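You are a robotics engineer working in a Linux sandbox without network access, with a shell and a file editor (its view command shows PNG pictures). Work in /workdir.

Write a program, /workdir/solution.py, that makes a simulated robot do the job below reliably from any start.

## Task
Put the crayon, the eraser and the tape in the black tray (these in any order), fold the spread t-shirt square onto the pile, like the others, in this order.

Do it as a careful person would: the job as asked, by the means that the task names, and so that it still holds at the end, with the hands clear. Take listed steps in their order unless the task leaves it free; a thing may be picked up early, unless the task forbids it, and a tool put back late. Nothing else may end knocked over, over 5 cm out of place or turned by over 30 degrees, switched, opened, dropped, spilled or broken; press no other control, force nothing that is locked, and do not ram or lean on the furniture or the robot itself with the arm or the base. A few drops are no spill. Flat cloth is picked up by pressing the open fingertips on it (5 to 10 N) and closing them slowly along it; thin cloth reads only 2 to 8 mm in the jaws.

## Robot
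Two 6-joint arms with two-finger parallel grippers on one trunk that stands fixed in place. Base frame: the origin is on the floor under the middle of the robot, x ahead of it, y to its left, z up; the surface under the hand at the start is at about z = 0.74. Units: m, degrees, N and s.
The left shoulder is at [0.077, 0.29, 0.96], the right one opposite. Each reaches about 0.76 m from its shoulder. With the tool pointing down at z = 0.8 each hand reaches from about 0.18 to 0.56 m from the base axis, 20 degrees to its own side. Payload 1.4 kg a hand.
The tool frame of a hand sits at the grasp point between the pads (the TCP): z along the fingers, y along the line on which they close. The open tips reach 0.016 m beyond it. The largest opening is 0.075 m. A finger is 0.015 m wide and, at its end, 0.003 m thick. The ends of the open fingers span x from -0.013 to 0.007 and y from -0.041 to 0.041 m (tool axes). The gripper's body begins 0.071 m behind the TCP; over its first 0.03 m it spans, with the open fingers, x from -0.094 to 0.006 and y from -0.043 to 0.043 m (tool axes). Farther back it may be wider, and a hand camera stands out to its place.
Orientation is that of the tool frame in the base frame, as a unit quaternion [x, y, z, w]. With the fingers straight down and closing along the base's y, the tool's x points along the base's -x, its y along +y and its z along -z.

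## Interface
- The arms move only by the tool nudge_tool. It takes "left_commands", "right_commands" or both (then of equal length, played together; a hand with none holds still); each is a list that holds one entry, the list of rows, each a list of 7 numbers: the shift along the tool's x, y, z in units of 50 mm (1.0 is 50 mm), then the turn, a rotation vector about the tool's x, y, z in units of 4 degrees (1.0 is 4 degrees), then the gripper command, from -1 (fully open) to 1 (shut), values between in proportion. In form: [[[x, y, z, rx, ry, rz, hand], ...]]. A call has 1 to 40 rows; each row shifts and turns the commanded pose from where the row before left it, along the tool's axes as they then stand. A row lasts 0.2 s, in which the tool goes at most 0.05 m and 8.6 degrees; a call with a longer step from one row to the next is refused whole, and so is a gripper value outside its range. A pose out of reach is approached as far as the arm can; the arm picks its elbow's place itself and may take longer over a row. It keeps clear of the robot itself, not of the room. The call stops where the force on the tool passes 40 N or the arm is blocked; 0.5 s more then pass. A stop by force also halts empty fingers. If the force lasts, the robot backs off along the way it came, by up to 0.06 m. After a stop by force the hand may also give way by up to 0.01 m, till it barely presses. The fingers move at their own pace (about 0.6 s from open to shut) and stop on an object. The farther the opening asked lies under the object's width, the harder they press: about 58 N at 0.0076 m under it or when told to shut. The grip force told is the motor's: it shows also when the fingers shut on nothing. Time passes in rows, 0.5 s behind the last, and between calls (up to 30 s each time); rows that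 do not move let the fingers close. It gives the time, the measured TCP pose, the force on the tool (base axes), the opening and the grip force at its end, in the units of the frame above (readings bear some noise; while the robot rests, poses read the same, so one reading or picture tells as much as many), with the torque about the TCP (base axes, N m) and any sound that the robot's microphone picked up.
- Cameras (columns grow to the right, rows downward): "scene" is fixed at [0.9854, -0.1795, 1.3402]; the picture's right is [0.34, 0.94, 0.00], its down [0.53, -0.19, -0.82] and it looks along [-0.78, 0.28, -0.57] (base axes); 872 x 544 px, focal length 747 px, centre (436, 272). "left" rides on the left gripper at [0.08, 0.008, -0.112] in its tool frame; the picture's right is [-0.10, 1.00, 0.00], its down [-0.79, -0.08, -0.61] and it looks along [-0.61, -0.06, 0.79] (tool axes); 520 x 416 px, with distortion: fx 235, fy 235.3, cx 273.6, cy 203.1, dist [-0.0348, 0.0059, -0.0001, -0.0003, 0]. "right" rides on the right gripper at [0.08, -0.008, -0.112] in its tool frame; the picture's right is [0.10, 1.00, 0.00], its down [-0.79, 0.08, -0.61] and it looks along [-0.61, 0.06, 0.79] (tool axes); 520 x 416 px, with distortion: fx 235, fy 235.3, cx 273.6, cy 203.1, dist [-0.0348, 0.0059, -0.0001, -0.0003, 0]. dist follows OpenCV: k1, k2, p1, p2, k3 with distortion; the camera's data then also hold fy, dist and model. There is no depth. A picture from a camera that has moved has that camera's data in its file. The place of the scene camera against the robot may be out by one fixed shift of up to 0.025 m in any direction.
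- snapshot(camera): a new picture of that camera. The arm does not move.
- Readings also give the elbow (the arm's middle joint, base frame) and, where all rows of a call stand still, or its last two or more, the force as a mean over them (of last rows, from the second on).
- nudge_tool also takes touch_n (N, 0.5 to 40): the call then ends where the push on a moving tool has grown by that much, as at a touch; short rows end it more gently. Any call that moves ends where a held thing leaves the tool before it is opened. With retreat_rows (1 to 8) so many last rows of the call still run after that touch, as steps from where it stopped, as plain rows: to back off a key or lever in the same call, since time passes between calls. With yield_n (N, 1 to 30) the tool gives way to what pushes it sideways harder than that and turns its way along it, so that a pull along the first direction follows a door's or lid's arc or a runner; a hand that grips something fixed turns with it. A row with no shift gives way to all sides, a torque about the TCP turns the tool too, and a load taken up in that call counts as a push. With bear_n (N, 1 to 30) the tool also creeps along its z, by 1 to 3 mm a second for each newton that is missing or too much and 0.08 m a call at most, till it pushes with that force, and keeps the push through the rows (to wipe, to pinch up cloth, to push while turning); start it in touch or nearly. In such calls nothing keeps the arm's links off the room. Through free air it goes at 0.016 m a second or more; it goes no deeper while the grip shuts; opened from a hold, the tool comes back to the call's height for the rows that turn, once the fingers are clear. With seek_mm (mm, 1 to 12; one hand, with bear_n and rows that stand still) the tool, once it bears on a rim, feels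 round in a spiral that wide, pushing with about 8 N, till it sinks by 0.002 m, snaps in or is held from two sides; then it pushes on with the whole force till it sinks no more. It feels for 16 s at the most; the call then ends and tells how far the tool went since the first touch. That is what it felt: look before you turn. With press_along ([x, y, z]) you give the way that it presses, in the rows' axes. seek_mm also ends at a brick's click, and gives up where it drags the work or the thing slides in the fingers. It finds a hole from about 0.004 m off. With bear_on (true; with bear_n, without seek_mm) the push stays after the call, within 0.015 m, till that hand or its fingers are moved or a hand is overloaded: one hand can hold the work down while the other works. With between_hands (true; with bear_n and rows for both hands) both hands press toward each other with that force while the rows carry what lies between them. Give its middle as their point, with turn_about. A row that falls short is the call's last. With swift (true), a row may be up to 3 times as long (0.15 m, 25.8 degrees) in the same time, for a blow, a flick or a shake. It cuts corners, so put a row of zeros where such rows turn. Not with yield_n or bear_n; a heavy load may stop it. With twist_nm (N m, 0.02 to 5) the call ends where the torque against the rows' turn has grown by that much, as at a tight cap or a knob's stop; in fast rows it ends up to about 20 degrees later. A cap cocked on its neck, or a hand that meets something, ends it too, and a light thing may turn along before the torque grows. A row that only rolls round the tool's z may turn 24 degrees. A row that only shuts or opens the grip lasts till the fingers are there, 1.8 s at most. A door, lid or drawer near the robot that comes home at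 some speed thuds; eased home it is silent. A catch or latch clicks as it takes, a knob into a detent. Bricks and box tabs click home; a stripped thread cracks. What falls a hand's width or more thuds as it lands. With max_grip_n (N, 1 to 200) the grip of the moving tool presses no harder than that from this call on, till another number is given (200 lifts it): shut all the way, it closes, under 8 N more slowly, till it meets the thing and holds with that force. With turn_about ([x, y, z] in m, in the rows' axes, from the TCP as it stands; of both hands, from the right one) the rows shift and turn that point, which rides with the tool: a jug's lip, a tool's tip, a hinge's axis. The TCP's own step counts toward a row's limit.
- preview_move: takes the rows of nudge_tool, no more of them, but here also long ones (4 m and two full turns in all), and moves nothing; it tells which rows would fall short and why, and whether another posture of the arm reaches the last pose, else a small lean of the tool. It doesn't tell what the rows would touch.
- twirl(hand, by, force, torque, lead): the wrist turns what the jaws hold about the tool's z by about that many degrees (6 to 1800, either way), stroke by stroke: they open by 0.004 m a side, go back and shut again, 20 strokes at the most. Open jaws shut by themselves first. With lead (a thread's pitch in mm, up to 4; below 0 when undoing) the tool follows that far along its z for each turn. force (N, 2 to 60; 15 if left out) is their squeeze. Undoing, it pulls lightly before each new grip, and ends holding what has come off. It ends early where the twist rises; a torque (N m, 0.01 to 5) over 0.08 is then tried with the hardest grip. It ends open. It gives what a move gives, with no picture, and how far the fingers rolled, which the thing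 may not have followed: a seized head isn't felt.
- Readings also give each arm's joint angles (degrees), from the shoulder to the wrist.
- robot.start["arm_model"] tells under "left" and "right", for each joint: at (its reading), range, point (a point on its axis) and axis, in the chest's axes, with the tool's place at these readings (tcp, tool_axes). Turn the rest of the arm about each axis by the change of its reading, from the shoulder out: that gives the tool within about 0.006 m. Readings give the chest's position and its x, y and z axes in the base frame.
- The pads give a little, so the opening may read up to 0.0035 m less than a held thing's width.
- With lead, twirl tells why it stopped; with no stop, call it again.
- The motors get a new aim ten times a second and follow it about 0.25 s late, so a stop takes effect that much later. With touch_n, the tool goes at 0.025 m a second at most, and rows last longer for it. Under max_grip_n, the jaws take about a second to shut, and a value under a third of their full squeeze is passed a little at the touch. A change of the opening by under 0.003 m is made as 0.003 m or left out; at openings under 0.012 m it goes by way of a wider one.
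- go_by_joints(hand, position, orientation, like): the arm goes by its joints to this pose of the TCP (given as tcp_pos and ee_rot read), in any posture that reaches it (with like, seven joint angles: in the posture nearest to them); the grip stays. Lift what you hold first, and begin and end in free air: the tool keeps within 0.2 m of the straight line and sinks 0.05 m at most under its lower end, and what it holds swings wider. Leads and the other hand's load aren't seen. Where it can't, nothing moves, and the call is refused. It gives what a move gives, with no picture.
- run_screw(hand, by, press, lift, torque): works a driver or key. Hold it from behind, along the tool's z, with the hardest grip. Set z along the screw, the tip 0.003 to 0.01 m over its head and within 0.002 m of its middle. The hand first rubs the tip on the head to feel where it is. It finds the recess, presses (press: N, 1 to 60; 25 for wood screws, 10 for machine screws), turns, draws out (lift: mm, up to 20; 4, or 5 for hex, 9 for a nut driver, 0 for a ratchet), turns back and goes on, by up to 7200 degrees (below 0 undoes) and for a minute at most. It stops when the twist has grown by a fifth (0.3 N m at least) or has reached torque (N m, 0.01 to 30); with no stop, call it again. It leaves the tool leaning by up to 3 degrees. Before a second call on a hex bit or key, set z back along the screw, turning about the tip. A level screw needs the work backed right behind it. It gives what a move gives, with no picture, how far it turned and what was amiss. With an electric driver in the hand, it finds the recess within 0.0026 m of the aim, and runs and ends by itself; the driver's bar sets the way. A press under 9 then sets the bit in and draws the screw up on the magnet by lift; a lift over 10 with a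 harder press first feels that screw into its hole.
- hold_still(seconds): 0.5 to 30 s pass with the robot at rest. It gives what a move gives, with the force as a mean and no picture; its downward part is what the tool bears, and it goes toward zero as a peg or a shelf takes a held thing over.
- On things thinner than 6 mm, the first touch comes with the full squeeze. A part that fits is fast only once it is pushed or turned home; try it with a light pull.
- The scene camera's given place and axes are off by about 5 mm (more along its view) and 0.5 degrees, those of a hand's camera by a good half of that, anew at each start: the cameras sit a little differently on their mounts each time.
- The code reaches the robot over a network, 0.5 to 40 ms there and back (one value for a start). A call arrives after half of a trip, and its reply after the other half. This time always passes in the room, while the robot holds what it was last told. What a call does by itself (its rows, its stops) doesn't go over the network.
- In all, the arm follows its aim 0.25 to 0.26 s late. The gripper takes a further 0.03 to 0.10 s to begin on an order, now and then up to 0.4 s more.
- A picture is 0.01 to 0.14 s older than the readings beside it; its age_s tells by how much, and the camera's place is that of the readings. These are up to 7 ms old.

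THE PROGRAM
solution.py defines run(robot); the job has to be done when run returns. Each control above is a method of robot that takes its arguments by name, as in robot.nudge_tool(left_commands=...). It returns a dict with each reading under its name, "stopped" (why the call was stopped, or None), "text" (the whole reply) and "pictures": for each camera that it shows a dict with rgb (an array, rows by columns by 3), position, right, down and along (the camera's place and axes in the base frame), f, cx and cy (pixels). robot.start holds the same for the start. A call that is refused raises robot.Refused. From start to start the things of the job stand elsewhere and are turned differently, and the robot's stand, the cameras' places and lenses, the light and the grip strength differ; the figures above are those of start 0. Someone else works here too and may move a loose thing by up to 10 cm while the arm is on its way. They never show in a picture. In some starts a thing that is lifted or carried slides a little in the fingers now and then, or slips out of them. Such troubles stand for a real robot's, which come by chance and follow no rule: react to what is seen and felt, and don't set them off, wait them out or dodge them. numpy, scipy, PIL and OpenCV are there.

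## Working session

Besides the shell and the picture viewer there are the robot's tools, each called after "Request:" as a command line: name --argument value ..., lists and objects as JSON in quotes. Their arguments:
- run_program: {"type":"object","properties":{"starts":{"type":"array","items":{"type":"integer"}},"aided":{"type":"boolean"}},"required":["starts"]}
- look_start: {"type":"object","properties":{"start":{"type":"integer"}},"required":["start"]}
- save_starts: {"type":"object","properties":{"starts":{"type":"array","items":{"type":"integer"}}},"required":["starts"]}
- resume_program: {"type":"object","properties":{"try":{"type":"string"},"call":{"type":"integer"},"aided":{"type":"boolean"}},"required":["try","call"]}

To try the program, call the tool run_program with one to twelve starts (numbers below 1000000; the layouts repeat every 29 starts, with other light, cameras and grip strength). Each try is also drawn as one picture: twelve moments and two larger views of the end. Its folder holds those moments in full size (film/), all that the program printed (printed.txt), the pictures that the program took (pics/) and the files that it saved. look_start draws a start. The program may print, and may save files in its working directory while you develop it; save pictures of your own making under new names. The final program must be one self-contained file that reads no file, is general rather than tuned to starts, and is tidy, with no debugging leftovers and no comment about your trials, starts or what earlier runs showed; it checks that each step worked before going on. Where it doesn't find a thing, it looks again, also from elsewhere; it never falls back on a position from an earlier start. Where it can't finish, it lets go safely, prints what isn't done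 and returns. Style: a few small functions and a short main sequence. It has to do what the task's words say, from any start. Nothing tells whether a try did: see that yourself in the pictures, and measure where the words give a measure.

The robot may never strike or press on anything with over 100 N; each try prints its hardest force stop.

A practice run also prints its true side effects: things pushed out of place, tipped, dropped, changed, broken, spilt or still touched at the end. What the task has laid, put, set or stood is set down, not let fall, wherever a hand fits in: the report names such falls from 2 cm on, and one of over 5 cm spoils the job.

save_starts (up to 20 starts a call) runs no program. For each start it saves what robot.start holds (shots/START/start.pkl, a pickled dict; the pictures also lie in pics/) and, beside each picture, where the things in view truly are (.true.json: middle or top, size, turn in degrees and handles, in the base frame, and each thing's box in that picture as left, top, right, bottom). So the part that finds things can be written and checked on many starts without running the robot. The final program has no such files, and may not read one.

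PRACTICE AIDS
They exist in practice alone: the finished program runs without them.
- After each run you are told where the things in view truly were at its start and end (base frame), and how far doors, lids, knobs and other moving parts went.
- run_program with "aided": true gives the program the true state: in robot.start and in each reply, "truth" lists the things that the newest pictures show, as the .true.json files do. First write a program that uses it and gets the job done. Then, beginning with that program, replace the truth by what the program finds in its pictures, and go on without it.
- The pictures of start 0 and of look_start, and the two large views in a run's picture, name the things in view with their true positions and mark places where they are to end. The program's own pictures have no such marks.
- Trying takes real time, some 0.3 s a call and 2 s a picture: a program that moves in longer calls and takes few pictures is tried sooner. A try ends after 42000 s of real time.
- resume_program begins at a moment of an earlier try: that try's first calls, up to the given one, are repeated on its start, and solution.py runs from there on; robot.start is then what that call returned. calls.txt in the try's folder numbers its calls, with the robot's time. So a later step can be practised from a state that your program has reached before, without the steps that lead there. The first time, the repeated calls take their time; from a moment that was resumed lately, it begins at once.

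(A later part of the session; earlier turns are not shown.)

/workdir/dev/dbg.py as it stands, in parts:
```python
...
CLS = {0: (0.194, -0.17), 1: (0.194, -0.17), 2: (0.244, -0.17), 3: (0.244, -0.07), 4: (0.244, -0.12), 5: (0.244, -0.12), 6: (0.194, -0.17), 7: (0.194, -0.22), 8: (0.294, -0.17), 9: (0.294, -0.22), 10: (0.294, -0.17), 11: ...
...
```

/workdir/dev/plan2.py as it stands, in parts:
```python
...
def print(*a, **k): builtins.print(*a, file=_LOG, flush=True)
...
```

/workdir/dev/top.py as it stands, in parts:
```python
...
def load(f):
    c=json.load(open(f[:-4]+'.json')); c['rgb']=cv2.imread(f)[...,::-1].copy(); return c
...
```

```bash
cd /workdir; cat dev/f2.py; cat dev/e7.py; cat dev/plan2.py; cat dev/mock.py
```

```text
SIDE = {"left": 1, "right": -1}
def pinch(arms, hand, force=6):
    tip, turn = arms.aim[hand]
    arms.play({hand: [(tip, turn, arms.gap[hand])] * 4 + [(tip, turn, 0.0)]}, max_grip_n=40, bear_n=force, press_along=turn.inv().apply(-UP).tolist())
    arms.aim[hand] = (arms.tip(hand), turn)
    return arms.opening(hand)
def edge_beside(arms, hand, point, yaw):
    across = np.arange(-0.04, 0.04, 0.001) * SIDE[hand]
    cloth = is_cloth(colours_at(arms.look(hand), patch(point, yaw, np.arange(-0.025, 0.005, 0.002), across, TABLE + 0.008)))
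    k = np.median(cloth.sum(1)); log('edge', hand, cloth.sum(1), 'offset', (k - 40) * 0.001)
    return point + (k - 40) * 0.001 * SIDE[hand] * heading(yaw + 90)
def edge_pose(hand, edge, yaw, gap, bite, z):
    tip = at(edge + (gap / 2 - bite) * SIDE[hand] * heading(yaw + 90), z)
    turn = leaned(hand, at(tip, TABLE - 0.012), tool(yaw, 0, -5 * SIDE[hand]), axis=at(heading(yaw - 90), 0))
    return tip, turn, gap
def left_hold(tip, spin, clear=0.755):
    """the least lean at which the left hand, pointing away from its shoulder, reaches tip"""
    az = angle_of(tip[:2] - SHOULDER['left'])
    for lean in range(50, 92, 2):
        turn = tool(az, lean, 0, spin)
        if tip[2] + turn.apply([0.08, 0, -0.124])[2] - 0.02 < clear: return None
        if reachable('left', tip, turn)[0]: return turn
def hold(left, span, a, rolled):
    left = np.array(left); dy = 0
    while left_hold(left, -90 + 75 * rolled) is None: left[1] += 0.002; dy += 0.002
    right = left + at(span * heading(a - 90), 0)
    turn = tool(a, 40 * rolled, 25)
    return {'left': (left, left_hold(left, -90 + 75 * rolled)), 'right': (right, turn)}, dy
LAY = [(0.255, 0.275, 0), (0.23, 0.245, 0), (0.12, 0.145, 0.4), (0.035, 0.06, 0.9), (0.0, 0.04, 1)]
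def lay_keys(end, span, z, c, lim=0.004):
    while hold(at(end, z + 0.04), span, 0, 1)[1] > 0: end = end + [0, 0.002]
    for a in range(0, 60, 2):
        arc = lambda b: end + c * (heading(b - 90) + [0, 1])
        keys = [hold(at(arc(a) + s * heading(a), z + h), span, a, r) for s, h, r in LAY]
        if max(dy for _, dy in keys[:2]) <= lim: break
    keys += [hold(at(arc(b), z + 0.04), span, b, 1) for b in np.linspace(a, 0, 2 + a // 8)[1:]]
    log('lay a', a, 'end', end, 'dy', [round(dy, 3) for _, dy in keys])
    return [k for k, _ in keys]
def half_fold(arms, t, pile, gap, bite, taut, c):
    L, R, yaw = midline(t); edge = {'left': L, 'right': R}
    arms.move({h: edge_pose(h, edge[h], yaw, gap, bite, TABLE + 0.09) for h in edge}, {h: edge_pose(h, edge[h], yaw, gap, bite, TABLE + 0.035) for h in edge})
    for h in edge: edge[h] = edge_beside(arms, h, edge[h], yaw); arms.aim[h] = (arms.tip(h), arms.aim[h][1])
    arms.move({h: edge_pose(h, edge[h], yaw, gap, bite, TABLE + 0.025) for h in edge}, {h: edge_pose(h, edge[h], yaw, gap, bite, TABLE + 0.003) for h in edge}, step=0.012)
    for h in edge: pinch(arms, h); arms.look(h)
    truth(arms, tag='pinched')
    span = np.linalg.norm(edge['left'] - edge['right']) - 2 * bite + taut; log('span', span, np.linalg.norm(arms.tip('left') - arms.tip('right')))
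    l = (arms.tip('left') + arms.tip('right'))[:2] / 2 + span / 2 * heading(yaw + 90)
    low = {'left': (at(l, TABLE + 0.06), tool(yaw, 15, -35)), 'right': (at(l + span * heading(yaw - 90), TABLE + 0.06), tool(yaw, 0, 30))}
    arms.move(low, hold(at(l, TABLE + 0.315), span, yaw, 0)[0], step=0.03); truth(arms, tag='hang')
    keys = lay_keys(pile + [-0.122 + 0.01, span / 2], span, 0.781, c)
    arms.move(keys[0], step=0.03); truth(arms, tag='start')
    arms.move(*keys[1:5], step=0.025); truth(arms, tag='laid')
    last = {h: (p - [0, 0, 0.015 if h == 'right' else 0], R) for h, (p, R) in keys[-1].items()}
    arms.move(*keys[5:], last, step=0.02); truth(arms, tag='swung')
    arms.jaws(SIDE, 0.025)
    arms.move({h: (arms.aim[h][0] - 0.045 * arms.aim[h][1].apply(UP) + [0, 0, 0.005], arms.aim[h][1]) for h in SIDE}, step=0.02)
def survey(arms, pile):
    arms.shift(SIDE, [0, 0, 0.06])
    arms.move({'right': (at(pile + [0.14, 0], 0.99), tool(0, 0), OPEN), 'left': ([0.33, 0.05, 0.93], tool(-40, 30), OPEN)}, step=0.045)
    arms.look('right'); return truth(arms, tag='end')
def run(robot):
    arms = Arms(robot); log('wall', time.time()); n = which(robot); hx, cy = CLS[n % 29]; pile = np.array([hx + 0.138, cy - 0.316])
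    var = {14: (0.035, 0.018, 0.006, 0.1), 28: (0.035, 0.018, 0.006, 0.1), 25: (0.045, 0.028, 0.006, 0.1)}[n]
    half_fold(arms, truth(arms), pile, *var)
    t = survey(arms, pile); log('wall', time.time())
    print('pile', pile, t and (t['corners'], t['top_z']))
import builtins
_LOG = open('log.txt', 'w')
def print(*a, **k): builtins.print(*a, file=_LOG, flush=True)
def unit(v): return np.asarray(v, float) / np.linalg.norm(v)
def P(xy, z): return np.array([xy[0], xy[1], z])
def shirt_truth(b, cam='scene'):
    r = b.r.snapshot(camera=cam)
    for t in r['truth']:
        if t['name'] == 'orange t-shirt':
            print('   TRUTH', {k: v for k, v in t.items() if k not in ('box', 'name')}); return t
def pinch1(b, h, w0, mode=None, force=6, surface=None):
    p0, R = b.cmd[h]
    for k in range(2):
        p = p0 - [0, 0, 0.014]
        b.play({h: [(p0 + (p - p0) * t, R, b.grip[h]) for t in (0.5, 1)]})
        p = b.cmd[h][0]
        b.play({h: [(p, R, b.grip[h])] * 4 + [(p, R, 1)]}, max_grip_n=40, bear_n=force, press_along=[float(v) for v in R.inv().apply([0, 0, -1])])
        b.show('close', [h]); b.cmd[h] = (b.at(h)[0], R)
        if b.last[h + '_opening'] > 0.001: return True
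        b.go(**{h: (p0, None, gv(w0 + 0.01))}, n=3); w0 += 0.01; force += 3
    return False
def step1(b, hx, cy, w0, turn=0.215, step=0.03):
    hem = np.array([hx + U0, cy + V, 0.757])
    RL = tool(0, 0)
    b.go(right=T([0.5, -0.33, 0.9], tool(0, 25), gv(w0)), left=T([hem[0], max(hem[1], 0.05), 0.87], RL, gv(w0)))
    follow(b, [{'left': (hem + [0, 0, 0.04], RL)}, {'left': (hem, RL)}])
    if not pinch1(b, 'left', w0): return False
    need = max(0., hx + U1 - 0.635)
    L = U1 - U0 - 0.12
    gx = max(0.215, hem[0] - need); rest = max(0, need - (hem[0] - gx))
    hgt = max(0.04, np.sqrt(L * L - (L - rest) ** 2) * 0.8)
    follow(b, [{'left': ([gx, hem[1] + 0.3 * need, 0.745 + hgt], tool(0, -8, -40)), 'right': ([0.55, -0.28, 0.87], tool(0, 30))}]); b.show('pull', ['left'])
    t = shirt_truth(b)
    neck, tipL = np.array(t['neck'][:2]), np.array(t['own_corners'][3][:2])
    d = tipL - neck; a = np.arctan2(d[1], d[0]) - np.arctan2(0.274, -0.097)
    c, s = np.cos(a), np.sin(a)
    sh = np.array([*(neck + np.array([[c, -s], [s, c]]) @ [U1 - 0.484 - 0.005, V]), 0.757])
    RR = best('right', sh - [0, 0, .02], np.degrees(a), rolls=[0], elbow=30); print('shoulder', sh, np.degrees(a), pitch_of(RR))
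    follow(b, [{'right': (sh + [0, 0, 0.04], RR)}, {'right': (sh, RR)}], step=0.04)
    if not pinch1(b, 'right', w0): return False
    fr = strip_frame(hx, cy); print('frame', fr)
    follow(b, [zkey(fr, -0.05, 0.39)], step=0.035); b.show('hang')
    follow(b, [zkey(fr, -0.06, 0.365), zkey(fr, -0.14, 0.30), zkey(fr, -turn, 0.225, -60)], step=step); b.show('turn')
    follow(b, [zkey(fr, -0.18, 0.19), zkey(fr, -0.11, 0.115), zkey(fr, -0.06, 0.05, -45), zkey(fr, -0.035, 0.025, -40), zkey(fr, 0, 0.014, -35)], step=step); b.show('down')
    release(b, BASE)
    return True
def release(b, hs, w=0.03):
    b.go(**{h: (None, None, gv(w)) for h in hs})
    b.go(**{h: (b.cmd[h][0] - 0.04 * b.cmd[h][1].apply([0, 0, 1]) + [0, 0, 0.03],) for h in hs}, step=0.03)
def quad(t):
    c = np.array(t['corners'])[:, :2]; c = c[np.argsort(c[:, 0])]
    return c[:2][np.argsort(-c[:2, 1])], c[2:][np.argsort(-c[2:, 1])]
def midline(t, u=0.245):
    hem, sh = quad(t); e = unit(sh.mean(0) - hem.mean(0))
    at = lambda s: hem[s] + (sh[s] - hem[s]) * (u - (hem[s] - hem.mean(0)) @ e) / ((sh[s] - hem[s]) @ e)
    return at(0), at(1), e
def left_pose(tip, p0=35):
    az = np.degrees(np.arctan2(tip[1] - 0.3, tip[0] - 0.06)); yaw = min(az, -68)
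    for p in range(p0, 92, 2):
        th = np.radians(p)
        if p > p0 and tip[2] + 0.124 * np.cos(th) - 0.08 * np.sin(th) - 0.02 < 0.755: return None
        if feasible('left', *T(tip, tool(yaw, p))[:2], elbow=27): return tool(yaw, p)
def pair(l, span, a=0., rroll=0):
    """both hands on a fold edge; shifted to the left as far as the left arm needs"""
    l = np.array(l, float); dy = 0
    while left_pose(l + [0, dy, 0]) is None: dy += 0.004
    l = l + [0, dy, 0]; r = l + span * np.array([np.sin(np.radians(a)), -np.cos(np.radians(a)), 0])
    RR = best('right', r, -90 + a, r0=rroll, pitches=range(-20, 40, 4))
    print('pair', l, r, 'dy', round(dy, 3), pitch_of(left_pose(l)))
    return {'left': (l, left_pose(l)), 'right': (r, RR)}
def two_pinch(b, t, w0, inset=0.018):
    L, Rr, e = midline(t); w = unit(L - Rr); phi = np.degrees(np.arctan2(e[1], e[0]))
    l, r = P(L - inset * w, 0.76), P(Rr + inset * w, 0.76)
    RL, RR = tool(phi - 80, 35), tool(max(phi - 90, -100), 0)
    b.grip = {h: gv(w0) for h in BASE}
    follow(b, [{'left': (l + [0, 0.03, 0.1], RL), 'right': (r + [0, -0.02, 0.1], RR)}, {'left': (l, RL), 'right': (r, RR)}], step=0.04)
    ok = pinch1(b, 'left', w0) and pinch1(b, 'right', w0)
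    span = np.linalg.norm((tip_of(b.at('left')) - tip_of(b.at('right')))[:2])
    if ok: follow(b, [{h: (tip_of(b.cmd[h]) + [0, 0, 0.29], b.cmd[h][1]) for h in BASE}], step=0.035); b.show('lifted'); shirt_truth(b)
    return ok, span
LAY = [(0.26, 0.275), (0.235, 0.245), (0.12, 0.145), (0.04, 0.055), (0.015, 0.028), (0, 0.018)]
def lay_two(b, end, span, z, a=0.):
    e = np.array([np.cos(np.radians(a)), np.sin(np.radians(a))])
    keys = [pair(P(end + s * e, z + h), span, a, rroll=0 if h > 0.1 else 20) for s, h in LAY]
    follow(b, keys[:1]); b.show('start'); shirt_truth(b)
    follow(b, keys[1:], step=0.025); b.show('laid'); shirt_truth(b)
def lay_one(b, end, z):
    keys = [{'right': (P(end + [s, 0], z + h), best('right', P(end + [s, 0], z + h), -90, r0=0 if h > 0.1 else 20, pitches=range(-20, 60, 4)))} for s, h in LAY]
    follow(b, keys[:1]); b.show('start', ['right']); shirt_truth(b)
    follow(b, keys[1:3], step=0.025); shirt_truth(b); b.snap('left')
    follow(b, keys[3:], step=0.025); b.show('laid', ['right']); shirt_truth(b)
def survey(b, pile, left=True):
    g = dict(right=T([pile[0] + 0.08, pile[1] - 0.0, 1.0], tool(0, -15), -1))
    if left: g['left'] = T([0.3, 0.1, 0.95], tool(-60, 20), -1)
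    b.go(step=0.045, **g); b.snap('right'); return shirt_truth(b)
import pickle, json, sys, glob, numpy as np
from scipy.spatial.transform import Rotation as Rot
class Mock:
    class Refused(Exception): pass
    def __init__(s, n):
        s.start = pickle.load(open(f'/workdir/shots/{n}/start.pkl', 'rb')); s.st = {k: v for k, v in s.start.items()}
        T = {}
        for f in glob.glob(f'/workdir/shots/{n}/pics/*.true.json'):
            for t in json.load(open(f))['things']: T[t['name']] = t
        s.start['truth'] = list(T.values()); s.T = T; s.calls = 0; s.t = 0
    def nudge_tool(s, left_commands=None, right_commands=None, **kw):
        s.calls += 1
        for h, c in (('left', left_commands), ('right', right_commands)):
            if c is None: continue
            assert 1 <= len(c[0]) <= 40
            p, R = np.array(s.st[h + '_tcp_pos']), Rot.from_quat(s.st[h + '_ee_rot'])
            for r in c[0]:
                assert np.linalg.norm(r[:3]) <= 1.0001 and np.linalg.norm(r[3:6]) * 4 <= 8.6 and -1 <= r[6] <= 1, r
                p = p + R.apply(np.array(r[:3]) * 0.05); R = R * Rot.from_rotvec(np.array(r[3:6]) * 4, degrees=True)
            s.st[h + '_tcp_pos'] = list(p); s.st[h + '_ee_rot'] = list(R.as_quat()); s.st[h + '_opening'] = max(0.003, (1 - r[6]) * 0.0375); n = len(c[0])
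        s.t += n * 0.2 + 0.5; s.st.update(t=s.t, stopped=None, text='')
        return dict(s.st)
    def snapshot(s, camera):
        t = dict(s.T['orange t-shirt'])
        if s.calls > 11 or "R" in sys.argv: t.update(corners=[[0.651, -0.261, 0.751], [0.671, -0.064, 0.748], [0.222, 0.023, 0.748], [0.182, -0.2, 0.745]])
        return dict(s.st, truth=[t], pictures=s.start['pictures'])
if __name__ == '__main__':
    for n in [int(a) for a in sys.argv[1:] if a != "R"]:
        g = {}; exec(open('/workdir/solution.py').read(), g); m = Mock(n); g['run'](m); print(n, 'calls', m.calls, 't', round(m.t), open('log.txt').read().count('NO POSE'))
```

```bash
cd /workdir; cat dev/plan1.py; cat dev/e6.py; cat dev/seq.py; cat dev/fin.py; cat dev/top.py; cat dev/mont.py; cat start0/pics/000_scene.true.json 2>/dev/null | head -80; cat shots/0/pics/000_scene.true.json
```

```text
V = 0.1075; U0, U1 = 0.025, 0.45
def which(robot):
    ids = {20: 0.3769, 14: 0.312, 24: None, 25: None, 2: 0.2961, 26: None}
    return IDS[tuple(round(v, 3) for v in robot.start['pictures']['scene']['position'])]
def pitch_of(R): return -(R * DOWN.inv()).as_euler('ZYX', degrees=True)[1]
def strip_frame(hx, cy, phi=-10, yA=0.01):
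    a = np.radians(phi); e = np.array([np.cos(a), np.sin(a), 0]); w = np.array([-e[1], e[0], 0])
    A = np.array([max(0.215, hx + 0.0), min(max(cy + 0.12, yA), cy + 0.27), 0.745])
    return A, e, w, phi
def zkey(fr, dw, z, roll=-50, span=U1 - U0 - 0.005):
    A, e, w, phi = fr
    l = A + dw * w + [0, 0, z]; r = l + span * e
    R = best('right', r, phi, rolls=[0]); th = np.radians(pitch_of(R))
    r[2] = max(r[2], 0.772 - 0.124 * np.cos(th) + 0.08 * np.sin(th))
    return {'left': (l, best('left', l, phi, r0=roll, pitches=[-8])), 'right': (r, R)}
def pinch1(b, h, w0, mode, force=6):
    for k in range(2):
        p, R = b.cmd[h]
        b.go(**{h: (p - [0, 0, 0.03],)}, step=0.005, touch_n=3); b.show('touch', [h])
        kw = dict(bear_n=force, press_along=[float(v) for v in b.cmd[h][1].inv().apply([0, 0, -1])])
        if mode == 'still': b.play({h: [(*b.cmd[h], b.grip[h])] * 2 + [(*b.cmd[h], 1)]}, **kw)
        elif mode == 'soft': b.play({h: [(*b.cmd[h], b.grip[h])] * 2 + [(*b.cmd[h], 1)]}, max_grip_n=40, **kw)
        else: b.play({h: [(*b.cmd[h], b.grip[h])] * 2 + [(*b.cmd[h], gv(w0 / 2)), (*b.cmd[h], 1)]}, **kw)
        b.show('close', [h])
        if b.last[h + '_opening'] > 0.001: return True
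        b.go(**{h: (p + [0, 0, 0.012], None, gv(w0 + 0.01))}, n=3); w0 += 0.01; force += 3
    return False
def step1(b, hx, cy, w0, mode, turn=0.215, step=0.03):
    hem = np.array([hx + U0, cy + V, 0.755])
    RL = tool(0, 0)
    b.go(right=T([0.5, -0.33, 0.9], tool(0, 25), gv(w0)), left=T([hem[0], max(hem[1], 0.05), 0.87], RL, gv(w0)))
    follow(b, [{'left': (hem + [0, 0, 0.04], RL)}, {'left': (hem, RL)}]); b.show('low', ['left'])
    if not pinch1(b, 'left', w0, mode): return False
    b.snap('left')
    need = max(0., hx + U1 - 0.635)
    L = U1 - U0 - 0.12
    gx = max(0.215, hem[0] - need); rest = max(0, need - (hem[0] - gx))
    hgt = max(0.04, np.sqrt(L * L - (L - rest) ** 2) * 0.8)
    sh = np.array([0.6, cy + V, 0.84])
    follow(b, [{'left': ([gx, hem[1] + 0.3 * need, 0.745 + hgt], tool(0, -8, -40)), 'right': ([0.55, -0.28, 0.87], tool(0, 30))}]); b.show('pull', ['left'])
    t = shirt_truth(b)
    neck, tipL = np.array(t['neck'][:2]), np.array(t['own_corners'][3][:2])
    d = tipL - neck; a = np.arctan2(d[1], d[0]) - np.arctan2(0.274, -0.097)
    c, s = np.cos(a), np.sin(a)
    sh = np.array([*(neck + np.array([[c, -s], [s, c]]) @ [U1 - 0.484, V]), 0.755])
    RR = best('right', sh - [0, 0, .015], np.degrees(a), rolls=[0], elbow=30); print('shoulder', sh, np.degrees(a), pitch_of(RR))
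    follow(b, [{'right': (sh + [0, 0, 0.04], RR)}, {'right': (sh, RR)}], step=0.04); b.show('low', ['right'])
    if not pinch1(b, 'right', w0, mode): return False
    b.snap('right'); shirt_truth(b)
    fr = strip_frame(hx, cy); print('frame', fr)
    follow(b, [zkey(fr, -0.05, 0.39)], step=0.035); b.show('hang')
    shirt_truth(b)
    follow(b, [zkey(fr, -0.06, 0.365), zkey(fr, -0.14, 0.30), zkey(fr, -turn, 0.225, -60)], step=step); b.show('turn')
    shirt_truth(b)
    follow(b, [zkey(fr, -0.18, 0.195), zkey(fr, -0.1, 0.125), zkey(fr, -0.03, 0.05, -35), zkey(fr, 0, 0.015, -30)], step=step); b.show('down')
    shirt_truth(b); b.snap('left'); b.snap('right')
    b.go(left=(None, None, gv(0.03)), right=(None, None, gv(0.03)))
    b.go(**{h: (b.cmd[h][0] - 0.04 * b.cmd[h][1].apply([0, 0, 1]) + [0, 0, 0.03],) for h in BASE}, step=0.03)
    return True
def run(robot):
    b = Bot(robot); print('wall', time.time())
    t = [t for t in robot.start['truth'] if t['name'] == 'orange t-shirt'][0]
    hx, cy = t['own_corners'][0][0], t['centre'][1]; pile = np.array([hx + 0.138, cy - 0.316])
    var, w2 = {28: ('C', .04), 6: ('C', .07), 3: ('D', .04), 14: ('D', .05), 20: ('D', .035), 2: ('E1', .04), 7: ('E1', .05), 9: ('E1', .04), 25: ('E2', .04), 24: ('H', .04), 26: ('C', .055), 23: ('E3', .04)}[which(robot)]
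    print(hx, cy, var)
    if not step1(b, hx, cy, 0.033): return
    b.go(left=T([0.36, 0.12, 0.9], tool(-70, 30)), right=T([0.45, -0.3, 0.9], tool(-60, 0)), step=0.045)
    t = shirt_truth(b); b.snap('left')
    near = pile - [0.117, 0]
    if var == 'C':
        L, Rr, e = midline(t); m = P((L + Rr) / 2, 0.76); RR = tool(-98); b.grip['right'] = gv(w2)
        follow(b, [{'right': (m + [0, 0, 0.08], RR)}, {'right': (m, RR)}], step=0.04)
        if not pinch1(b, 'right', w2): return
        follow(b, [{'right': (m + [0, 0, 0.29], RR)}], step=0.035); shirt_truth(b); b.snap('left')
        lay_one(b, near, 0.781); release(b, ['right'])
    else:
        ok, span = two_pinch(b, t, w2)
        if not ok: return
        if var == 'H':
            lay_two(b, np.array([0.27, 0.03]), span, 0.742); release(b, BASE)
            b.go(left=T([0.36, 0.15, 0.9], tool(-70, 30)), right=T([0.36, -0.25, 0.9], tool(-70, 0)), step=0.045)
            t = shirt_truth(b); n, f = quad(t); m = P(n.mean(0) + [0.012, 0], 0.762); RR = tool(-70); b.grip['right'] = gv(0.05)
            follow(b, [{'right': (m + [0, 0, 0.08], RR)}, {'right': (m, RR)}], step=0.04)
            if not pinch1(b, 'right', 0.05): return
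            follow(b, [{'right': (m + [0.15, 0, 0.29], tool(-90))}], step=0.035); shirt_truth(b); b.snap('left')
            lay_one(b, near, 0.781); release(b, ['right'])
        else:
            end = near + [0, span / 2]; a = 0.
            if var in ('E1', 'E3'):
                a = 10.; end = pair(P(end - [0.015, 0], 0.799), span)['left'][0][:2] + [0, 0.01]
            if var == 'E2': end = end + [0.06, 0.053]
            lay_two(b, end, span, 0.781, a)
            if var == 'E2':
                release(b, ['left']); follow(b, [{'right': (P(near - [0, span / 2], 0.802), b.cmd['right'][1])}], step=0.02); release(b, ['right'])
            else: release(b, BASE)
            if var in ('E1', 'E3'):
                t = survey(b, pile); n, f = quad(t); c = np.array(t['centre'][:2]); m = (n[1] + f[1]) / 2
                if var == 'E1':
                    g = P(m + [0.015, 0.012], 0.803); b.grip['right'] = gv(0.05)
                    follow(b, [{'right': (g + [0, 0, 0.05], tool(0))}, {'right': (g, tool(0))}], step=0.04)
                    pinch1(b, 'right', 0.05); b.snap('right'); g = tip_of(b.at('right'))
                    follow(b, [{'right': (P(g[:2], 0.798), tool(0))}, {'right': (P(pile + [0.015, -0.1075 + 0.005], 0.798), tool(0))}], step=0.02)
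                    b.snap('right'); release(b, ['right'])
                else:
                    g = P(c + [0, -0.04], 0.81); RR = tool(-90); b.grip['right'] = -1
                    follow(b, [{'right': (g + [0, 0, 0.05], RR)}, {'right': (g - [0, 0, 0.01], RR)}], step=0.04)
                    p = b.cmd['right'][0]; d = P(pile - c, 0)
                    b.play({'right': [(p, RR, -1)] * 3 + [(p + d * k / 6, RR, -1) for k in range(1, 7)]}, bear_n=3); b.show('slid', ['right'])
                    b.go(right=(b.at('right')[0] + [0, 0, 0.06],))
    t = survey(b, pile); print('pile', pile, 'wall', time.time())
    builtins.print(var, 'pile', pile, t and t['corners'], t and t['top_z'], t and t['neck'])
import sys,glob; sys.path.insert(0,'/workdir/dev')
from top import *
def crop(f,c,half=0.3,zc=0.85):
    cam=load(f); 
    P=np.array([[c[0]+a*half,c[1]+b*half,z] for a in(-.8,.8) for b in(-1,1) for z in (0.74,zc)]); u,v=project(cam,P)
    cu,cv=(u.min()+u.max())/2,(v.min()+v.max())/2; s=max(u.max()-u.min(),(v.max()-v.min())*1.2)
    M=np.array([[480/s,0,240-cu*480/s],[0,480/s,200-cv*480/s]])
    return cv2.warpAffine(cam['rgb'][...,::-1],M,(480,400),flags=cv2.INTER_CUBIC)
if __name__=='__main__':
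    run=sys.argv[1]; ims=[];lab=[]; i0,i1=map(int,sys.argv[2].split(':'))
    for s in sys.argv[3:]:
        fs=sorted(glob.glob(f'/workdir/runs/{run}_start{s}/pics/*scene.png'))[i0:i1]
        for f in fs: ims.append(crop(f,(0.42,-0.27),0.27,0.95)); lab.append(s+' '+f.split('/')[-1])
        while len(ims)%(i1-i0): ims.append(np.zeros((400,480,3),'u1')); lab.append('')
    mont(ims,i1-i0,1900//(i1-i0) if i1-i0>3 else 480,'/workdir/dev/m1.png',lab)
import sys,glob; sys.path.insert(0,'/workdir/dev')
from top import *
import os,re
def last(d,cam): return sorted(glob.glob(d+f'/pics/*{cam}.png'))[-1]
if __name__=='__main__':
    ds=sorted(glob.glob(f'/workdir/runs/{sys.argv[1]}_start*')); cam=sys.argv[2]
    mont([last(d,cam) for d in ds],4,480,'/workdir/dev/m1.png',[d.split('/')[-1] for d in ds])
import sys,json,glob; sys.path.insert(0,'dev')
from ortho import *
from mont import mont
def load(f):
    c=json.load(open(f[:-4]+'.json')); c['rgb']=cv2.imread(f)[...,::-1].copy(); return c
def top(f,z=0.745,x0=0.12,x1=0.8,y0=-0.45,y1=0.2,res=0.001):
    im=ortho(load(f),z,x0,x1,y0,y1,res); g=grid(im,x1,y1,res)
    return cv2.addWeighted(im,0.7,g,0.3,0)[...,::-1].copy()
if __name__=='__main__':
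    fs=[sorted(glob.glob(d+'/pics/*scene.png'))[-1] for d in sys.argv[1:]]
    mont([top(f) for f in fs],3,600,'dev/m1.png',fs)
import sys,cv2,numpy as np
def mont(files,cols,w,out,labels=None):
    ims=[]
    for i,f in enumerate(files):
        im=cv2.imread(f) if isinstance(f,str) else f
        h=int(im.shape[0]*w/im.shape[1]); im=cv2.resize(im,(w,h),interpolation=cv2.INTER_AREA if w<im.shape[1] else cv2.INTER_CUBIC)
        lab=labels[i] if labels else (f.split('/')[-1] if isinstance(f,str) else str(i))
        cv2.putText(im,lab,(3,14),0,0.5,(0,255,255),1)
        ims.append(im)
    H=max(i.shape[0] for i in ims)
    ims=[cv2.copyMakeBorder(i,0,H-i.shape[0],0,0,0) for i in ims]
    while len(ims)%cols: ims.append(np.zeros_like(ims[0]))
    cv2.imwrite(out,np.vstack([np.hstack(ims[i:i+cols]) for i in range(0,len(ims),cols)]))
if __name__=='__main__':
    mont(sys.argv[4:],int(sys.argv[2]),int(sys.argv[3]),sys.argv[1])
{"time_s": 0.0, "things": [{"name": "crayon", "centre": [0.361, 0.169, 0.748], "size": [0.075, 0.016, 0.016], "yaw": -68.0, "tilt": 0, "foot_top_z": [0.74, 0.756], "box": [492, 316, 542, 356]}, {"name": "black tray", "top": [0.516, 0.203, 0.744], "size": [0.1, 0.15], "yaw": -91.0}, {"name": "eraser", "centre": [0.325, 0.063, 0.748], "size": [0.045, 0.024, 0.016], "yaw": -96.0, "tilt": 0, "foot_top_z": [0.74, 0.756], "box": [404, 324, 444, 349]}, {"name": "tape", "centre": [0.437, 0.051, 0.749], "size": [0.047, 0.047, 0.019], "yaw": -114.0, "tilt": 0, "foot_top_z": [0.74, 0.759], "box": [427, 379, 470, 422]}, {"name": "orange t-shirt", "centre": [0.454, -0.17, 0.742], "corners": [[0.194, -0.352, 0.743], [0.581, -0.445, 0.743], [0.581, 0.104, 0.743], [0.194, 0.012, 0.742]], "top_z": 0.747, "own_corners": [[0.194, 0.012, 0.742], [0.194, -0.352, 0.743], [0.581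, -0.445, 0.743], [0.581, 0.104, 0.743]], "lies_open": 1.0, "neck": [0.678, -0.17, 0.742], "box": [44, 288, 555, 544]}, {"name": "tray", "centre": [0.516, 0.203, 0.754], "size": [0.11, 0.16, 0.028], "yaw": -91.0, "tilt": 0, "foot_top_z": [0.74, 0.768], "box": [532, 347, 695, 487]}, {"name": "folded orange t-shirt", "centre": [0.332, -0.486, 0.771], "size": [0.215, 0.244, 0.021], "yaw": -89.0, "tilt": 0, "foot_top_z": [0.761, 0.781], "box": [0, 355, 9, 491]}, {"name": "folded orange t-shirt", "centre": [0.329, -0.483, 0.75], "size": [0.215, 0.244, 0.021], "yaw": -91.0, "tilt": 0, "foot_top_z": [0.738, 0.762], "box": [0, 366, 24, 509]}]}
```

View /workdir/start0/pics/000_scene.png

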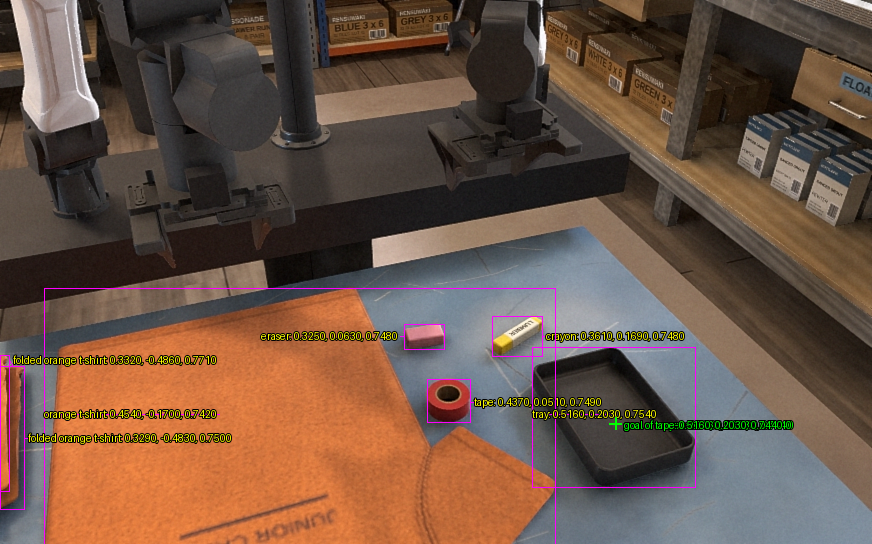

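```bash
cd /workdir; for s in 2 7 14 24 23 3 9 20 25 28 6 26; do echo "== $s"; grep -i "close" runs/009_start$s/log.txt | cut -c1-190; done; ls runs/009_start14 runs/009_start14/pics; cat runs/009_start14/calls.txt | cut -c1-150 | head -40
```

```text
== 2
close      t=7.4 l p=[ 0.2676 -0.063   0.7589] err=[-1.4 -0.5  3.9] rot=[-0.5  0.5 -0.1] F=[2.5, -3.7, 9.8] op=0.0027 gf=57.9 stop= wall=154
close      t=15.2 r p=[ 0.6297 -0.0333  0.7589] err=[ 4.2  3.  -1. ] rot=[ 1.2 -2.1  0.1] F=[1.1, 1.9, 8.5] op=0.0023 gf=36.7 stop= wall=493
close      t=34.7 l p=[ 0.4615 -0.0407  0.7564] err=[ 1.4 -6.9  0.6] rot=[-1.8 -0.3 -0.1] F=[-1.4, 1.2, 8.3] op=0.0055 gf=37.6 stop= wall=1039
close      t=38.1 r p=[ 0.4384 -0.2108  0.7589] err=[3.9 4.  0.9] rot=[ 0.9 -0.3 -0. ] F=[2.3, -1.7, 7.4] op=0.0066 gf=37.0 stop= wall=1191
close      t=62.5 r p=[ 0.3947 -0.5425  0.8044] err=[-4.3  2.   3.4] rot=[0.3 0.8 0.2] F=[3.9, -0.4, 8.9] op=0.007 gf=37.9 stop= wall=1788
== 7
close      t=8.1 l p=[ 0.2169 -0.1168  0.7627] err=[-2.1 -4.3  7.7] rot=[-1.1  1.   0.2] F=[-1.8, 1.8, 8.0] op=0.0034 gf=34.4 stop= wall=190
close      t=15.3 r p=[ 0.6292 -0.1098  0.764 ] err=[-3.3 -0.9 -4.2] rot=[ 0.6 -0.5  0.2] F=[3.7, 3.1, 7.1] op=0.0022 gf=56.2 stop= wall=494
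close      t=34.9 l p=[ 0.4433 -0.0493  0.7617] err=[-0.4 -7.6  0.7] rot=[-4.   0.9  0.1] F=[0.2, -0.3, 8.7] op=0.0051 gf=35.1 stop= wall=1046
close      t=38.7 r p=[ 0.421  -0.2076  0.763 ] err=[5.4 2.6 5. ] rot=[ 0.6 -0.9  0.1] F=[-2.6, -1.5, 8.6] op=0.0058 gf=36.9 stop= wall=1228
close      t=57.3 r p=[ 0.3377 -0.5523  0.8044] err=[-4.3  6.3 -1.4] rot=[1.9 2.1 0. ] F=[2.0, 1.1, 9.2] op=0.0084 gf=39.5 stop= wall=1748
== 14
close      t=8.3 l p=[ 0.267  -0.011   0.7588] err=[-2.   1.5  3.8] rot=[-0.1  0.6  0. ] F=[2.1, -1.3, 7.7] op=0.0033 gf=37.2 stop= wall=184
close      t=17.0 r p=[0.6328 0.0182 0.7593] err=[ 5.8  0.9 -0.9] rot=[ 0.9 -2.8 -0.2] F=[-5.1, -2.8, 7.8] op=0.0033 gf=37.0 stop= wall=555
close      t=37.3 l p=[ 0.4589 -0.0334  0.7592] err=[-2.8 -2.7  3.4] rot=[-2.2  0.6 -0.2] F=[-3.8, 2.2, 7.8] op=0.0044 gf=38.0 stop= wall=1079
close      t=42.0 r p=[ 0.434  -0.2127  0.758 ] err=[ 3.1  3.  -5. ] rot=[ 1.  -0.2 -0.3] F=[-3.0, -1.3, 10.1] op=0.0059 gf=37.3 stop= wall=1258
== 24
close      t=8.0 l p=[0.2157 0.0367 0.7596] err=[-3.3 -0.8  4.6] rot=[-0.3  0.5 -0.3] F=[1.5, 1.2, 8.5] op=0.0034 gf=34.6 stop= wall=189
close      t=16.6 r p=[0.6296 0.0435 0.7543] err=[ 8.   3.3 -2.5] rot=[ 1.3 -2.9 -0.4] F=[-6.4, -3.4, 9.0] op=0.0032 gf=34.5 stop= wall=514
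close      t=35.6 l p=[ 0.441  -0.0227  0.7597] err=[ 4.7 -6.9 -4.8] rot=[-4.5 -0.3  0. ] F=[-1.5, 1.5, 7.7] op=0.0047 gf=33.4 stop= wall=998
close      t=39.0 r p=[ 0.3992 -0.1882  0.7583] err=[ 2.1  4.  -4. ] rot=[ 1.2  2.7 -0.1] F=[2.4, -1.9, 8.2] op=0.0063 gf=47.3 stop= wall=1142
close      t=56.7 r p=[ 0.2754 -0.0482  0.7588] err=[ 4.4  5.8 -1.2] rot=[ 1.2 -0.7 -0.1] F=[0.8, -1.7, 7.3] op=0.0052 gf=34.4 stop= wall=1647
== 23
close      t=8.3 l p=[ 0.2174 -0.0621  0.7586] err=[-1.6  0.4  3.6] rot=[ 0.   0.3 -0.2] F=[1.0, -0.4, 10.0] op=0.0033 gf=38.2 stop= wall=186
close      t=16.5 r p=[ 0.629  -0.0553  0.7602] err=[6.5 4.7 7. ] rot=[ 1.  -1.7  0.1] F=[-1.5, 0.8, 7.1] op=0.0029 gf=37.2 stop= wall=517
close      t=36.2 l p=[ 0.4415 -0.0494  0.7576] err=[ 5.5 -7.6 -2.1] rot=[-3.8 -0.5  0.1] F=[-2.1, 1.8, 8.0] op=0.0033 gf=37.3 stop= wall=1043
close      t=39.9 r p=[ 0.4111 -0.2155  0.759 ] err=[ 5.5  3.  -2.5] rot=[ 0.7 -0.3  0.1] F=[-1.8, -2.1, 6.9] op=0.0062 gf=42.1 stop= wall=1209
== 3
close      t=7.4 l p=[0.2679 0.0352 0.7599] err=[-1.1 -2.3  4.9] rot=[-0.7  0.5  0. ] F=[1.7, -0.3, 9.4] op=0.003 gf=57.7 stop= wall=156
close      t=16.1 r p=[0.632  0.0747 0.7689] err=[ 7.6  6.5 11.1] rot=[ 2.1 -3.9 -0.7] F=[-7.3, -3.5, 9.2] op=0.0028 gf=36.8 stop= wall=537
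close      t=36.2 l p=[ 0.4707 -0.0042  0.7624] err=[-2.2 -5.1  6.6] rot=[-1.8  0.8  0. ] F=[1.5, 0.9, 8.1] op=0.0025 gf=36.5 stop= wall=1084
close      t=40.5 r p=[ 0.4427 -0.172   0.7607] err=[3.9 3.9 2.7] rot=[ 0.4 -0.9  0.1] F=[2.3, -1.2, 8.7] op=0.0021 gf=35.9 stop= wall=1232
== 9
close      t=7.8 l p=[ 0.3174 -0.115   0.7601] err=[-1.6 -2.5  5.1] rot=[-0.8  0.6  0. ] F=[3.1, -3.6, 9.4] op=0.0032 gf=48.1 stop= wall=155
close      t=15.1 r p=[ 0.6291 -0.0635  0.7587] err=[5.7 1.9 5.5] rot=[ 0.2 -1.5  0.1] F=[-7.2, -2.6, 7.9] op=0.0031 gf=50.2 stop= wall=473
close      t=34.0 l p=[ 0.5184 -0.0305  0.7614] err=[-2.2 -4.3  5.6] rot=[-1.6  0.5  0.1] F=[-4.3, 2.6, 7.2] op=0.0013 gf=49.9 stop= wall=991
close      t=37.4 r p=[ 0.4949 -0.2182  0.7557] err=[ 5.3  1.3 -2.3] rot=[ 1.  -0.8  0.1] F=[2.3, -0.3, 8.5] op=0.003 gf=49.8 stop= wall=1122
close      t=54.0 r p=[ 0.4021 -0.5636  0.8947] err=[ -1.3  -0.6 -13. ] rot=[0.2 0.3 0.4] F=[-1.5, 1.1, -0.8] op=0.0 gf=31.4 stop= wall=1507
close      t=58.9 r p=[ 0.4043 -0.5639  0.8904] err=[  0.9  -0.9 -17.3] rot=[0.1 0.2 0.6] F=[-0.9, 0.0, 0.6] op=0.0 gf=27.1 stop= wall=1521
== 20
close      t=8.1 l p=[ 0.2176 -0.0116  0.7582] err=[-1.4  0.9  3.2] rot=[-0.3  0.3  0. ] F=[2.6, -1.8, 9.8] op=0.0034 gf=37.3 stop= wall=191
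close      t=16.5 r p=[ 0.6335 -0.007   0.7563] err=[ 7.1  1.8 -2. ] rot=[ 0.7 -2.6 -0.1] F=[-1.1, -0.4, 8.5] op=0.003 gf=36.6 stop= wall=599
close      t=35.9 l p=[ 0.4297 -0.0549  0.7607] err=[ 0.3 -4.8  4.9] rot=[-1.1  0.1 -0.8] F=[-3.6, 2.8, 8.4] op=0.0023 gf=36.4 stop= wall=1115
close      t=40.0 r p=[ 0.4054 -0.2271  0.7555] err=[-1.2  3.  -6.4] rot=[ 1.3 -0.5 -0.6] F=[0.4, -1.6, 11.1] op=0.0023 gf=37.1 stop= wall=1274
== 25
close      t=8.2 l p=[ 0.2682 -0.0662  0.7602] err=[-0.8 -3.7  5.2] rot=[-1.1  0.7  0.1] F=[2.2, -2.1, 8.3] op=0.0033 gf=34.9 stop= wall=186
close      t=16.4 r p=[ 0.6323 -0.0339  0.7512] err=[ 7.6  2.5 -1.5] rot=[ 0.6 -2.2 -0.2] F=[-5.2, -2.1, 8.7] op=0.0027 gf=34.4 stop= wall=543
close      t=36.1 l p=[ 0.4654 -0.0375  0.7629] err=[-1.4 -5.5  7.1] rot=[-1.9  0.2 -0.1] F=[-2.6, 1.8, 6.4] op=0.0027 gf=33.8 stop= wall=1056
close      t=40.4 r p=[ 0.4359 -0.2152  0.7527] err=[-1.9  3.3 -5.3] rot=[0.8 0.3 0. ] F=[0.6, -0.4, 8.9] op=0.0021 gf=33.8 stop= wall=1218
== 28
close      t=7.3 l p=[ 0.2682 -0.1149  0.7604] err=[-0.8 -2.4  5.4] rot=[-0.6  0.5 -0.1] F=[-2.4, 3.5, 7.0] op=0.0031 gf=51.1 stop= wall=158
close      t=14.5 r p=[ 0.6281 -0.0872  0.7507] err=[ 4.1 -1.1 -7.4] rot=[ 0.3 -1.8 -0.1] F=[0.6, 0.4, 7.4] op=0.0031 gf=50.3 stop= wall=461
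close      t=34.1 r p=[ 0.4486 -0.1205  0.7539] err=[ -0.1   3.  -10.4] rot=[0.5 0.5 0.3] F=[-5.1, -2.4, 7.1] op=0.0027 gf=50.9 stop= wall=942
== 6
close      t=8.1 l p=[ 0.2158 -0.0672  0.7639] err=[-3.2 -4.7  8.9] rot=[-0.9  1.  -0.1] F=[-0.4, 1.5, 7.4] op=0.0033 gf=37.6 stop= wall=191
close      t=16.1 r p=[ 0.6357 -0.0598  0.7518] err=[ 6.8  1.8 -1.1] rot=[ 0.4 -1.9 -0.1] F=[1.0, 1.3, 8.8] op=0.0029 gf=37.1 stop= wall=506
close      t=36.6 r p=[ 0.4251 -0.1305  0.7555] err=[-0.2  3.5 -5.9] rot=[ 1.1 -0.2 -0.4] F=[-3.0, -1.4, 6.7] op=0.0032 gf=36.2 stop= wall=1035
== 26
close      t=7.9 l p=[0.2178 0.0367 0.7597] err=[-1.2 -0.8  4.7] rot=[-0.5  0.3 -0.2] F=[3.3, -2.9, 9.1] op=0.0034 gf=34.1 stop= wall=184
close      t=16.4 r p=[0.6292 0.0489 0.7629] err=[ 9.6  8.  11.9] rot=[ 1.6 -3.1 -0.3] F=[-2.1, 1.2, 7.0] op=0.0032 gf=33.4 stop= wall=570
close      t=35.6 r p=[ 0.4283 -0.1047  0.8281] err=[ -0.3   0.3 -11.9] rot=[ 0.   0.  -0.2] F=[-0.3, -0.6, 1.7] op=0.0 gf=10.6 stop= wall=953
close      t=41.0 r p=[ 0.4295 -0.1054  0.8203] err=[  0.9  -0.4 -19.7] rot=[-0.1  0.2 -0.5] F=[-0.6, 0.0, 0.8] op=0.0 gf=13.8 stop= wall=968
runs/009_start14:
calls.txt
film
film.png
log.txt
pics
printed.txt
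solution.py

runs/009_start14/pics:
000_left.json
000_left.png
000_right.json
000_right.png
000_scene.json
000_scene.png
007_scene.json
007_scene.png
020_scene.json
020_scene.png
021_left.json
021_left.png
030_scene.json
030_scene.png
032_scene.json
032_scene.png
034_scene.json
034_scene.png
038_right.json
038_right.png
039_scene.json
039_scene.png
1 2.6 s nudge_tool
2 4.3 s nudge_tool
3 5.3 s nudge_tool
4 8.3 s nudge_tool
5 10.0 s nudge_tool
6 10.0 s snapshot
7 12.6 s nudge_tool
8 13.5 s nudge_tool
9 17.0 s nudge_tool
10 20.0 s nudge_tool
11 22.4 s nudge_tool
12 25.5 s nudge_tool
13 26.9 s nudge_tool
14 28.0 s nudge_tool
15 30.5 s nudge_tool
16 30.5 s snapshot
17 30.6 s snapshot
18 32.7 s nudge_tool
19 33.6 s nudge_tool
20 37.3 s nudge_tool
21 38.2 s nudge_tool
22 42.0 s nudge_tool
23 44.4 s nudge_tool
24 44.4 s snapshot
25 47.1 s nudge_tool
26 47.1 s snapshot
27 51.3 s nudge_tool
28 51.3 s snapshot
29 52.7 s nudge_tool
30 53.8 s nudge_tool
31 56.0 s nudge_tool
32 56.0 s snapshot
33 56.1 s snapshot
```

```bash
cd /workdir; python3 - <<'E'
import pickle,json,glob,numpy as np
s=pickle.load(open('shots/0/start.pkl','rb'))
for j in s['arm_model']['right']['joints'] if 'joints' in s['arm_model']['right'] else s['arm_model']['right'].items(): print(j)
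exec(open('dev/dbg.py').read().split('def which')[0].split('CLS =')[1].join(['CLS =','']))
for n in range(29):
    T={}
    for m in (n,n+29):
        for f in glob.glob(f'shots/{m}/pics/*.true.json'):
            for t in json.load(open(f))['things']: T[t['name']]=t
    t=T.get('tray'); hx,cy=CLS[n]
    if t:
        a=np.radians(t['yaw']); ext=abs(np.sin(a))*.055+abs(np.cos(a))*.08; ex=abs(np.cos(a))*.055+abs(np.sin(a))*.08
        print(n,hx,cy,'tray',t['centre'][:2],t['yaw'],'right edge %.3f'%(t['centre'][1]-ext),'near %.3f'%(t['centre'][0]-ex),[ (k[0],*T[k]['centre'][:2],int(T[k]['yaw'])) for k in ('crayon','eraser','tape') if k in T])
    else: print(n,hx,cy,None)
E
```

```text
('at', [21.98, 22.15, 0.0, 84.21, 73.47, 89.76, 21.75])
('range', [[-148.0, 173.0], [-88.0, 118.0], [0.0, 0.0], [2.0, 175.0], [-88.0, 88.0], [2.0, 178.0], [-118.0, 118.0]])
('point', [[0.06, -0.3, -0.0409], [0.0785, -0.2925, 0.0], [0.0785, -0.2925, 0.0], [0.1708, -0.2552, 0.2445], [0.4045, -0.1609, 0.2331], [0.4413, -0.1461, 0.1592], [0.4048, -0.1607, 0.1238]])
('axis', [[0.0, 0.0, 1.0], [-0.3743, 0.9273, 0.0], [0.0, 0.0, 0.0], [-0.3743, 0.9273, 0.0], [-0.3743, 0.9273, 0.0], [-0.9273, -0.3743, -0.003], [0.0012, 0.0049, -1.0]])
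('slides', [False, False, False, False, False, False, False])
('tcp', [0.3609, -0.1602, -0.0073])
('tool_axes', [[-1.0, -0.0041, -0.0013], [-0.0041, 1.0, 0.0049], [0.0012, 0.0049, -1.0]])
0 0.194 -0.17 tray [0.516, 0.203] -91.0 right edge 0.147 near 0.435 [('c', 0.361, 0.169, -68), ('e', 0.325, 0.063, -96), ('t', 0.437, 0.051, -114)]
1 0.194 -0.17 tray [0.484, 0.239] -89.0 right edge 0.183 near 0.403 [('c', 0.198, 0.061, -98), ('e', 0.33, 0.209, 115), ('t', 0.434, 0.126, -74)]
2 0.244 -0.17 tray [0.622, 0.237] -59.0 right edge 0.149 near 0.525 [('c', 0.397, 0.247, -67), ('e', 0.427, 0.073, -82), ('t', 0.501, 0.099, -68)]
3 0.244 -0.07 tray [0.601, 0.337] -87.0 right edge 0.278 near 0.518 [('c', 0.444, 0.253, -62), ('e', 0.284, 0.27, -165), ('t', 0.521, 0.226, -116)]
4 0.244 -0.12 tray [0.508, 0.267] -81.0 right edge 0.200 near 0.420 [('c', 0.344, 0.127, -107), ('e', 0.313, 0.224, 27), ('t', 0.453, 0.153, -86)]
5 0.244 -0.12 tray [0.565, 0.278] -98.0 right edge 0.212 near 0.478 [('c', 0.286, 0.127, -77), ('e', 0.41, 0.098, -123), ('t', 0.332, 0.237, -99)]
6 0.194 -0.17 tray [0.545, 0.252] -60.0 right edge 0.164 near 0.448 [('c', 0.308, 0.223, -25), ('e', 0.306, 0.106, -91), ('t', 0.43, 0.089, -108)]
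7 0.194 -0.22 tray [0.44, 0.189] -76.0 right edge 0.116 near 0.349 [('c', 0.289, 0.051, -62), ('e', 0.3, 0.157, -176), ('t', 0.41, 0.003, -97)]
8 0.294 -0.17 tray [0.562, 0.222] -80.0 right edge 0.154 near 0.474 [('c', 0.333, 0.077, -97), ('e', 0.421, 0.216, -120), ('t', 0.517, 0.082, -66)]
9 0.294 -0.22 tray [0.565, 0.18] -104.0 right edge 0.107 near 0.474 [('c', 0.402, 0.01, -95), ('e', 0.344, 0.108, -92), ('t', 0.472, 0.018, -65)]
10 0.294 -0.17 tray [0.492, 0.225] -104.0 right edge 0.152 near 0.401 [('c', 0.375, 0.098, -94), ('e', 0.416, 0.049, -84), ('t', 0.56, 0.095, -100)]
11 0.194 -0.12 tray [0.46, 0.307] -77.0 right edge 0.235 near 0.370 [('c', 0.271, 0.13, -84), ('e', 0.349, 0.142, -94), ('t', 0.435, 0.153, -104)]
12 0.244 -0.27 tray [0.54, 0.136] -105.0 right edge 0.062 near 0.448 [('c', 0.376, -0.001, -108), ('e', 0.307, -0.046, 179), ('t', 0.448, -0.011, -74)]
13 0.194 -0.22 tray [0.558, 0.191] -87.0 right edge 0.132 near 0.475 [('c', 0.272, 0.054, 82), ('e', 0.425, 0.008, -110), ('t', 0.441, 0.077, -89)]
14 0.244 -0.12 tray [0.581, 0.304] -93.0 right edge 0.245 near 0.498 [('c', 0.32, 0.197, -114), ('e', 0.433, 0.162, -102), ('t', 0.493, 0.16, -88)]
15 0.194 -0.07 tray [0.511, 0.328] -69.0 right edge 0.248 near 0.417 [('c', 0.328, 0.24, 160), ('e', 0.334, 0.153, -112), ('t', 0.432, 0.185, -102)]
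16 0.244 -0.22 tray [0.58, 0.157] -115.0 right edge 0.073 near 0.484 [('c', 0.29, 0.028, 165), ('e', 0.32, 0.114, -61), ('t', 0.436, -0.004, -85)]
17 0.194 -0.22 tray [0.336, 0.199] -64.0 right edge 0.114 near 0.240 [('c', 0.288, -0.001, 164), ('e', 0.357, 0.074, -67), ('t', 0.431, 0.011, -83)]
18 0.294 -0.17 tray [0.516, 0.253] -113.0 right edge 0.171 near 0.421 [('c', 0.716, 0.148, -14), ('e', 0.419, 0.084, -135), ('t', 0.527, 0.08, -84)]
19 0.244 -0.12 tray [0.623, 0.246] -93.0 right edge 0.187 near 0.540 [('c', 0.331, 0.155, 166), ('e', 0.418, 0.144, -91), ('t', 0.485, 0.173, -95)]
20 0.194 -0.12 tray [0.513, 0.259] -111.0 right edge 0.179 near 0.419 [('c', 0.274, 0.14, 82), ('e', 0.347, 0.131, -61), ('t', 0.259, 0.25, 102)]
21 0.244 -0.17 tray [0.504, 0.219] -83.0 right edge 0.155 near 0.418 [('c', 0.324, 0.064, -131), ('e', 0.409, 0.111, -121), ('t', 0.485, 0.105, -97)]
22 0.244 -0.27 tray [0.385, 0.151] -99.0 right edge 0.084 near 0.297 [('c', 0.344, 0.019, 147), ('e', 0.454, 0.028, -112), ('t', 0.486, -0.043, -93)]
23 0.194 -0.17 tray [0.525, 0.223] -95.0 right edge 0.161 near 0.441 [('c', 0.446, 0.103, -91), ('e', 0.275, 0.036, 0), ('t', 0.391, 0.107, -72)]
24 0.194 -0.07 tray [0.517, 0.316] -102.0 right edge 0.246 near 0.427 [('c', 0.291, 0.251, 142), ('e', 0.276, 0.175, -73), ('t', 0.442, 0.195, -66)]
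25 0.244 -0.17 tray [0.563, 0.236] -126.0 right edge 0.144 near 0.466 [('c', 0.266, 0.076, -107), ('e', 0.378, 0.114, -147), ('t', 0.484, 0.086, -121)]
26 0.194 -0.07 tray [0.524, 0.296] -79.0 right edge 0.227 near 0.435 [('c', 0.276, 0.189, -170), ('e', 0.374, 0.216, -118), ('t', 0.435, 0.174, -85)]
27 0.294 -0.12 tray [0.535, 0.288] -81.0 right edge 0.221 near 0.447 [('c', 0.347, 0.144, -102), ('e', 0.394, 0.224, 31), ('t', 0.496, 0.16, -72)]
28 0.244 -0.22 tray [0.608, 0.173] -91.0 right edge 0.117 near 0.527 [('c', 0.349, 0.055, -115), ('e', 0.465, 0.046, -84), ('t', 0.533, 0.052, -93)]
```

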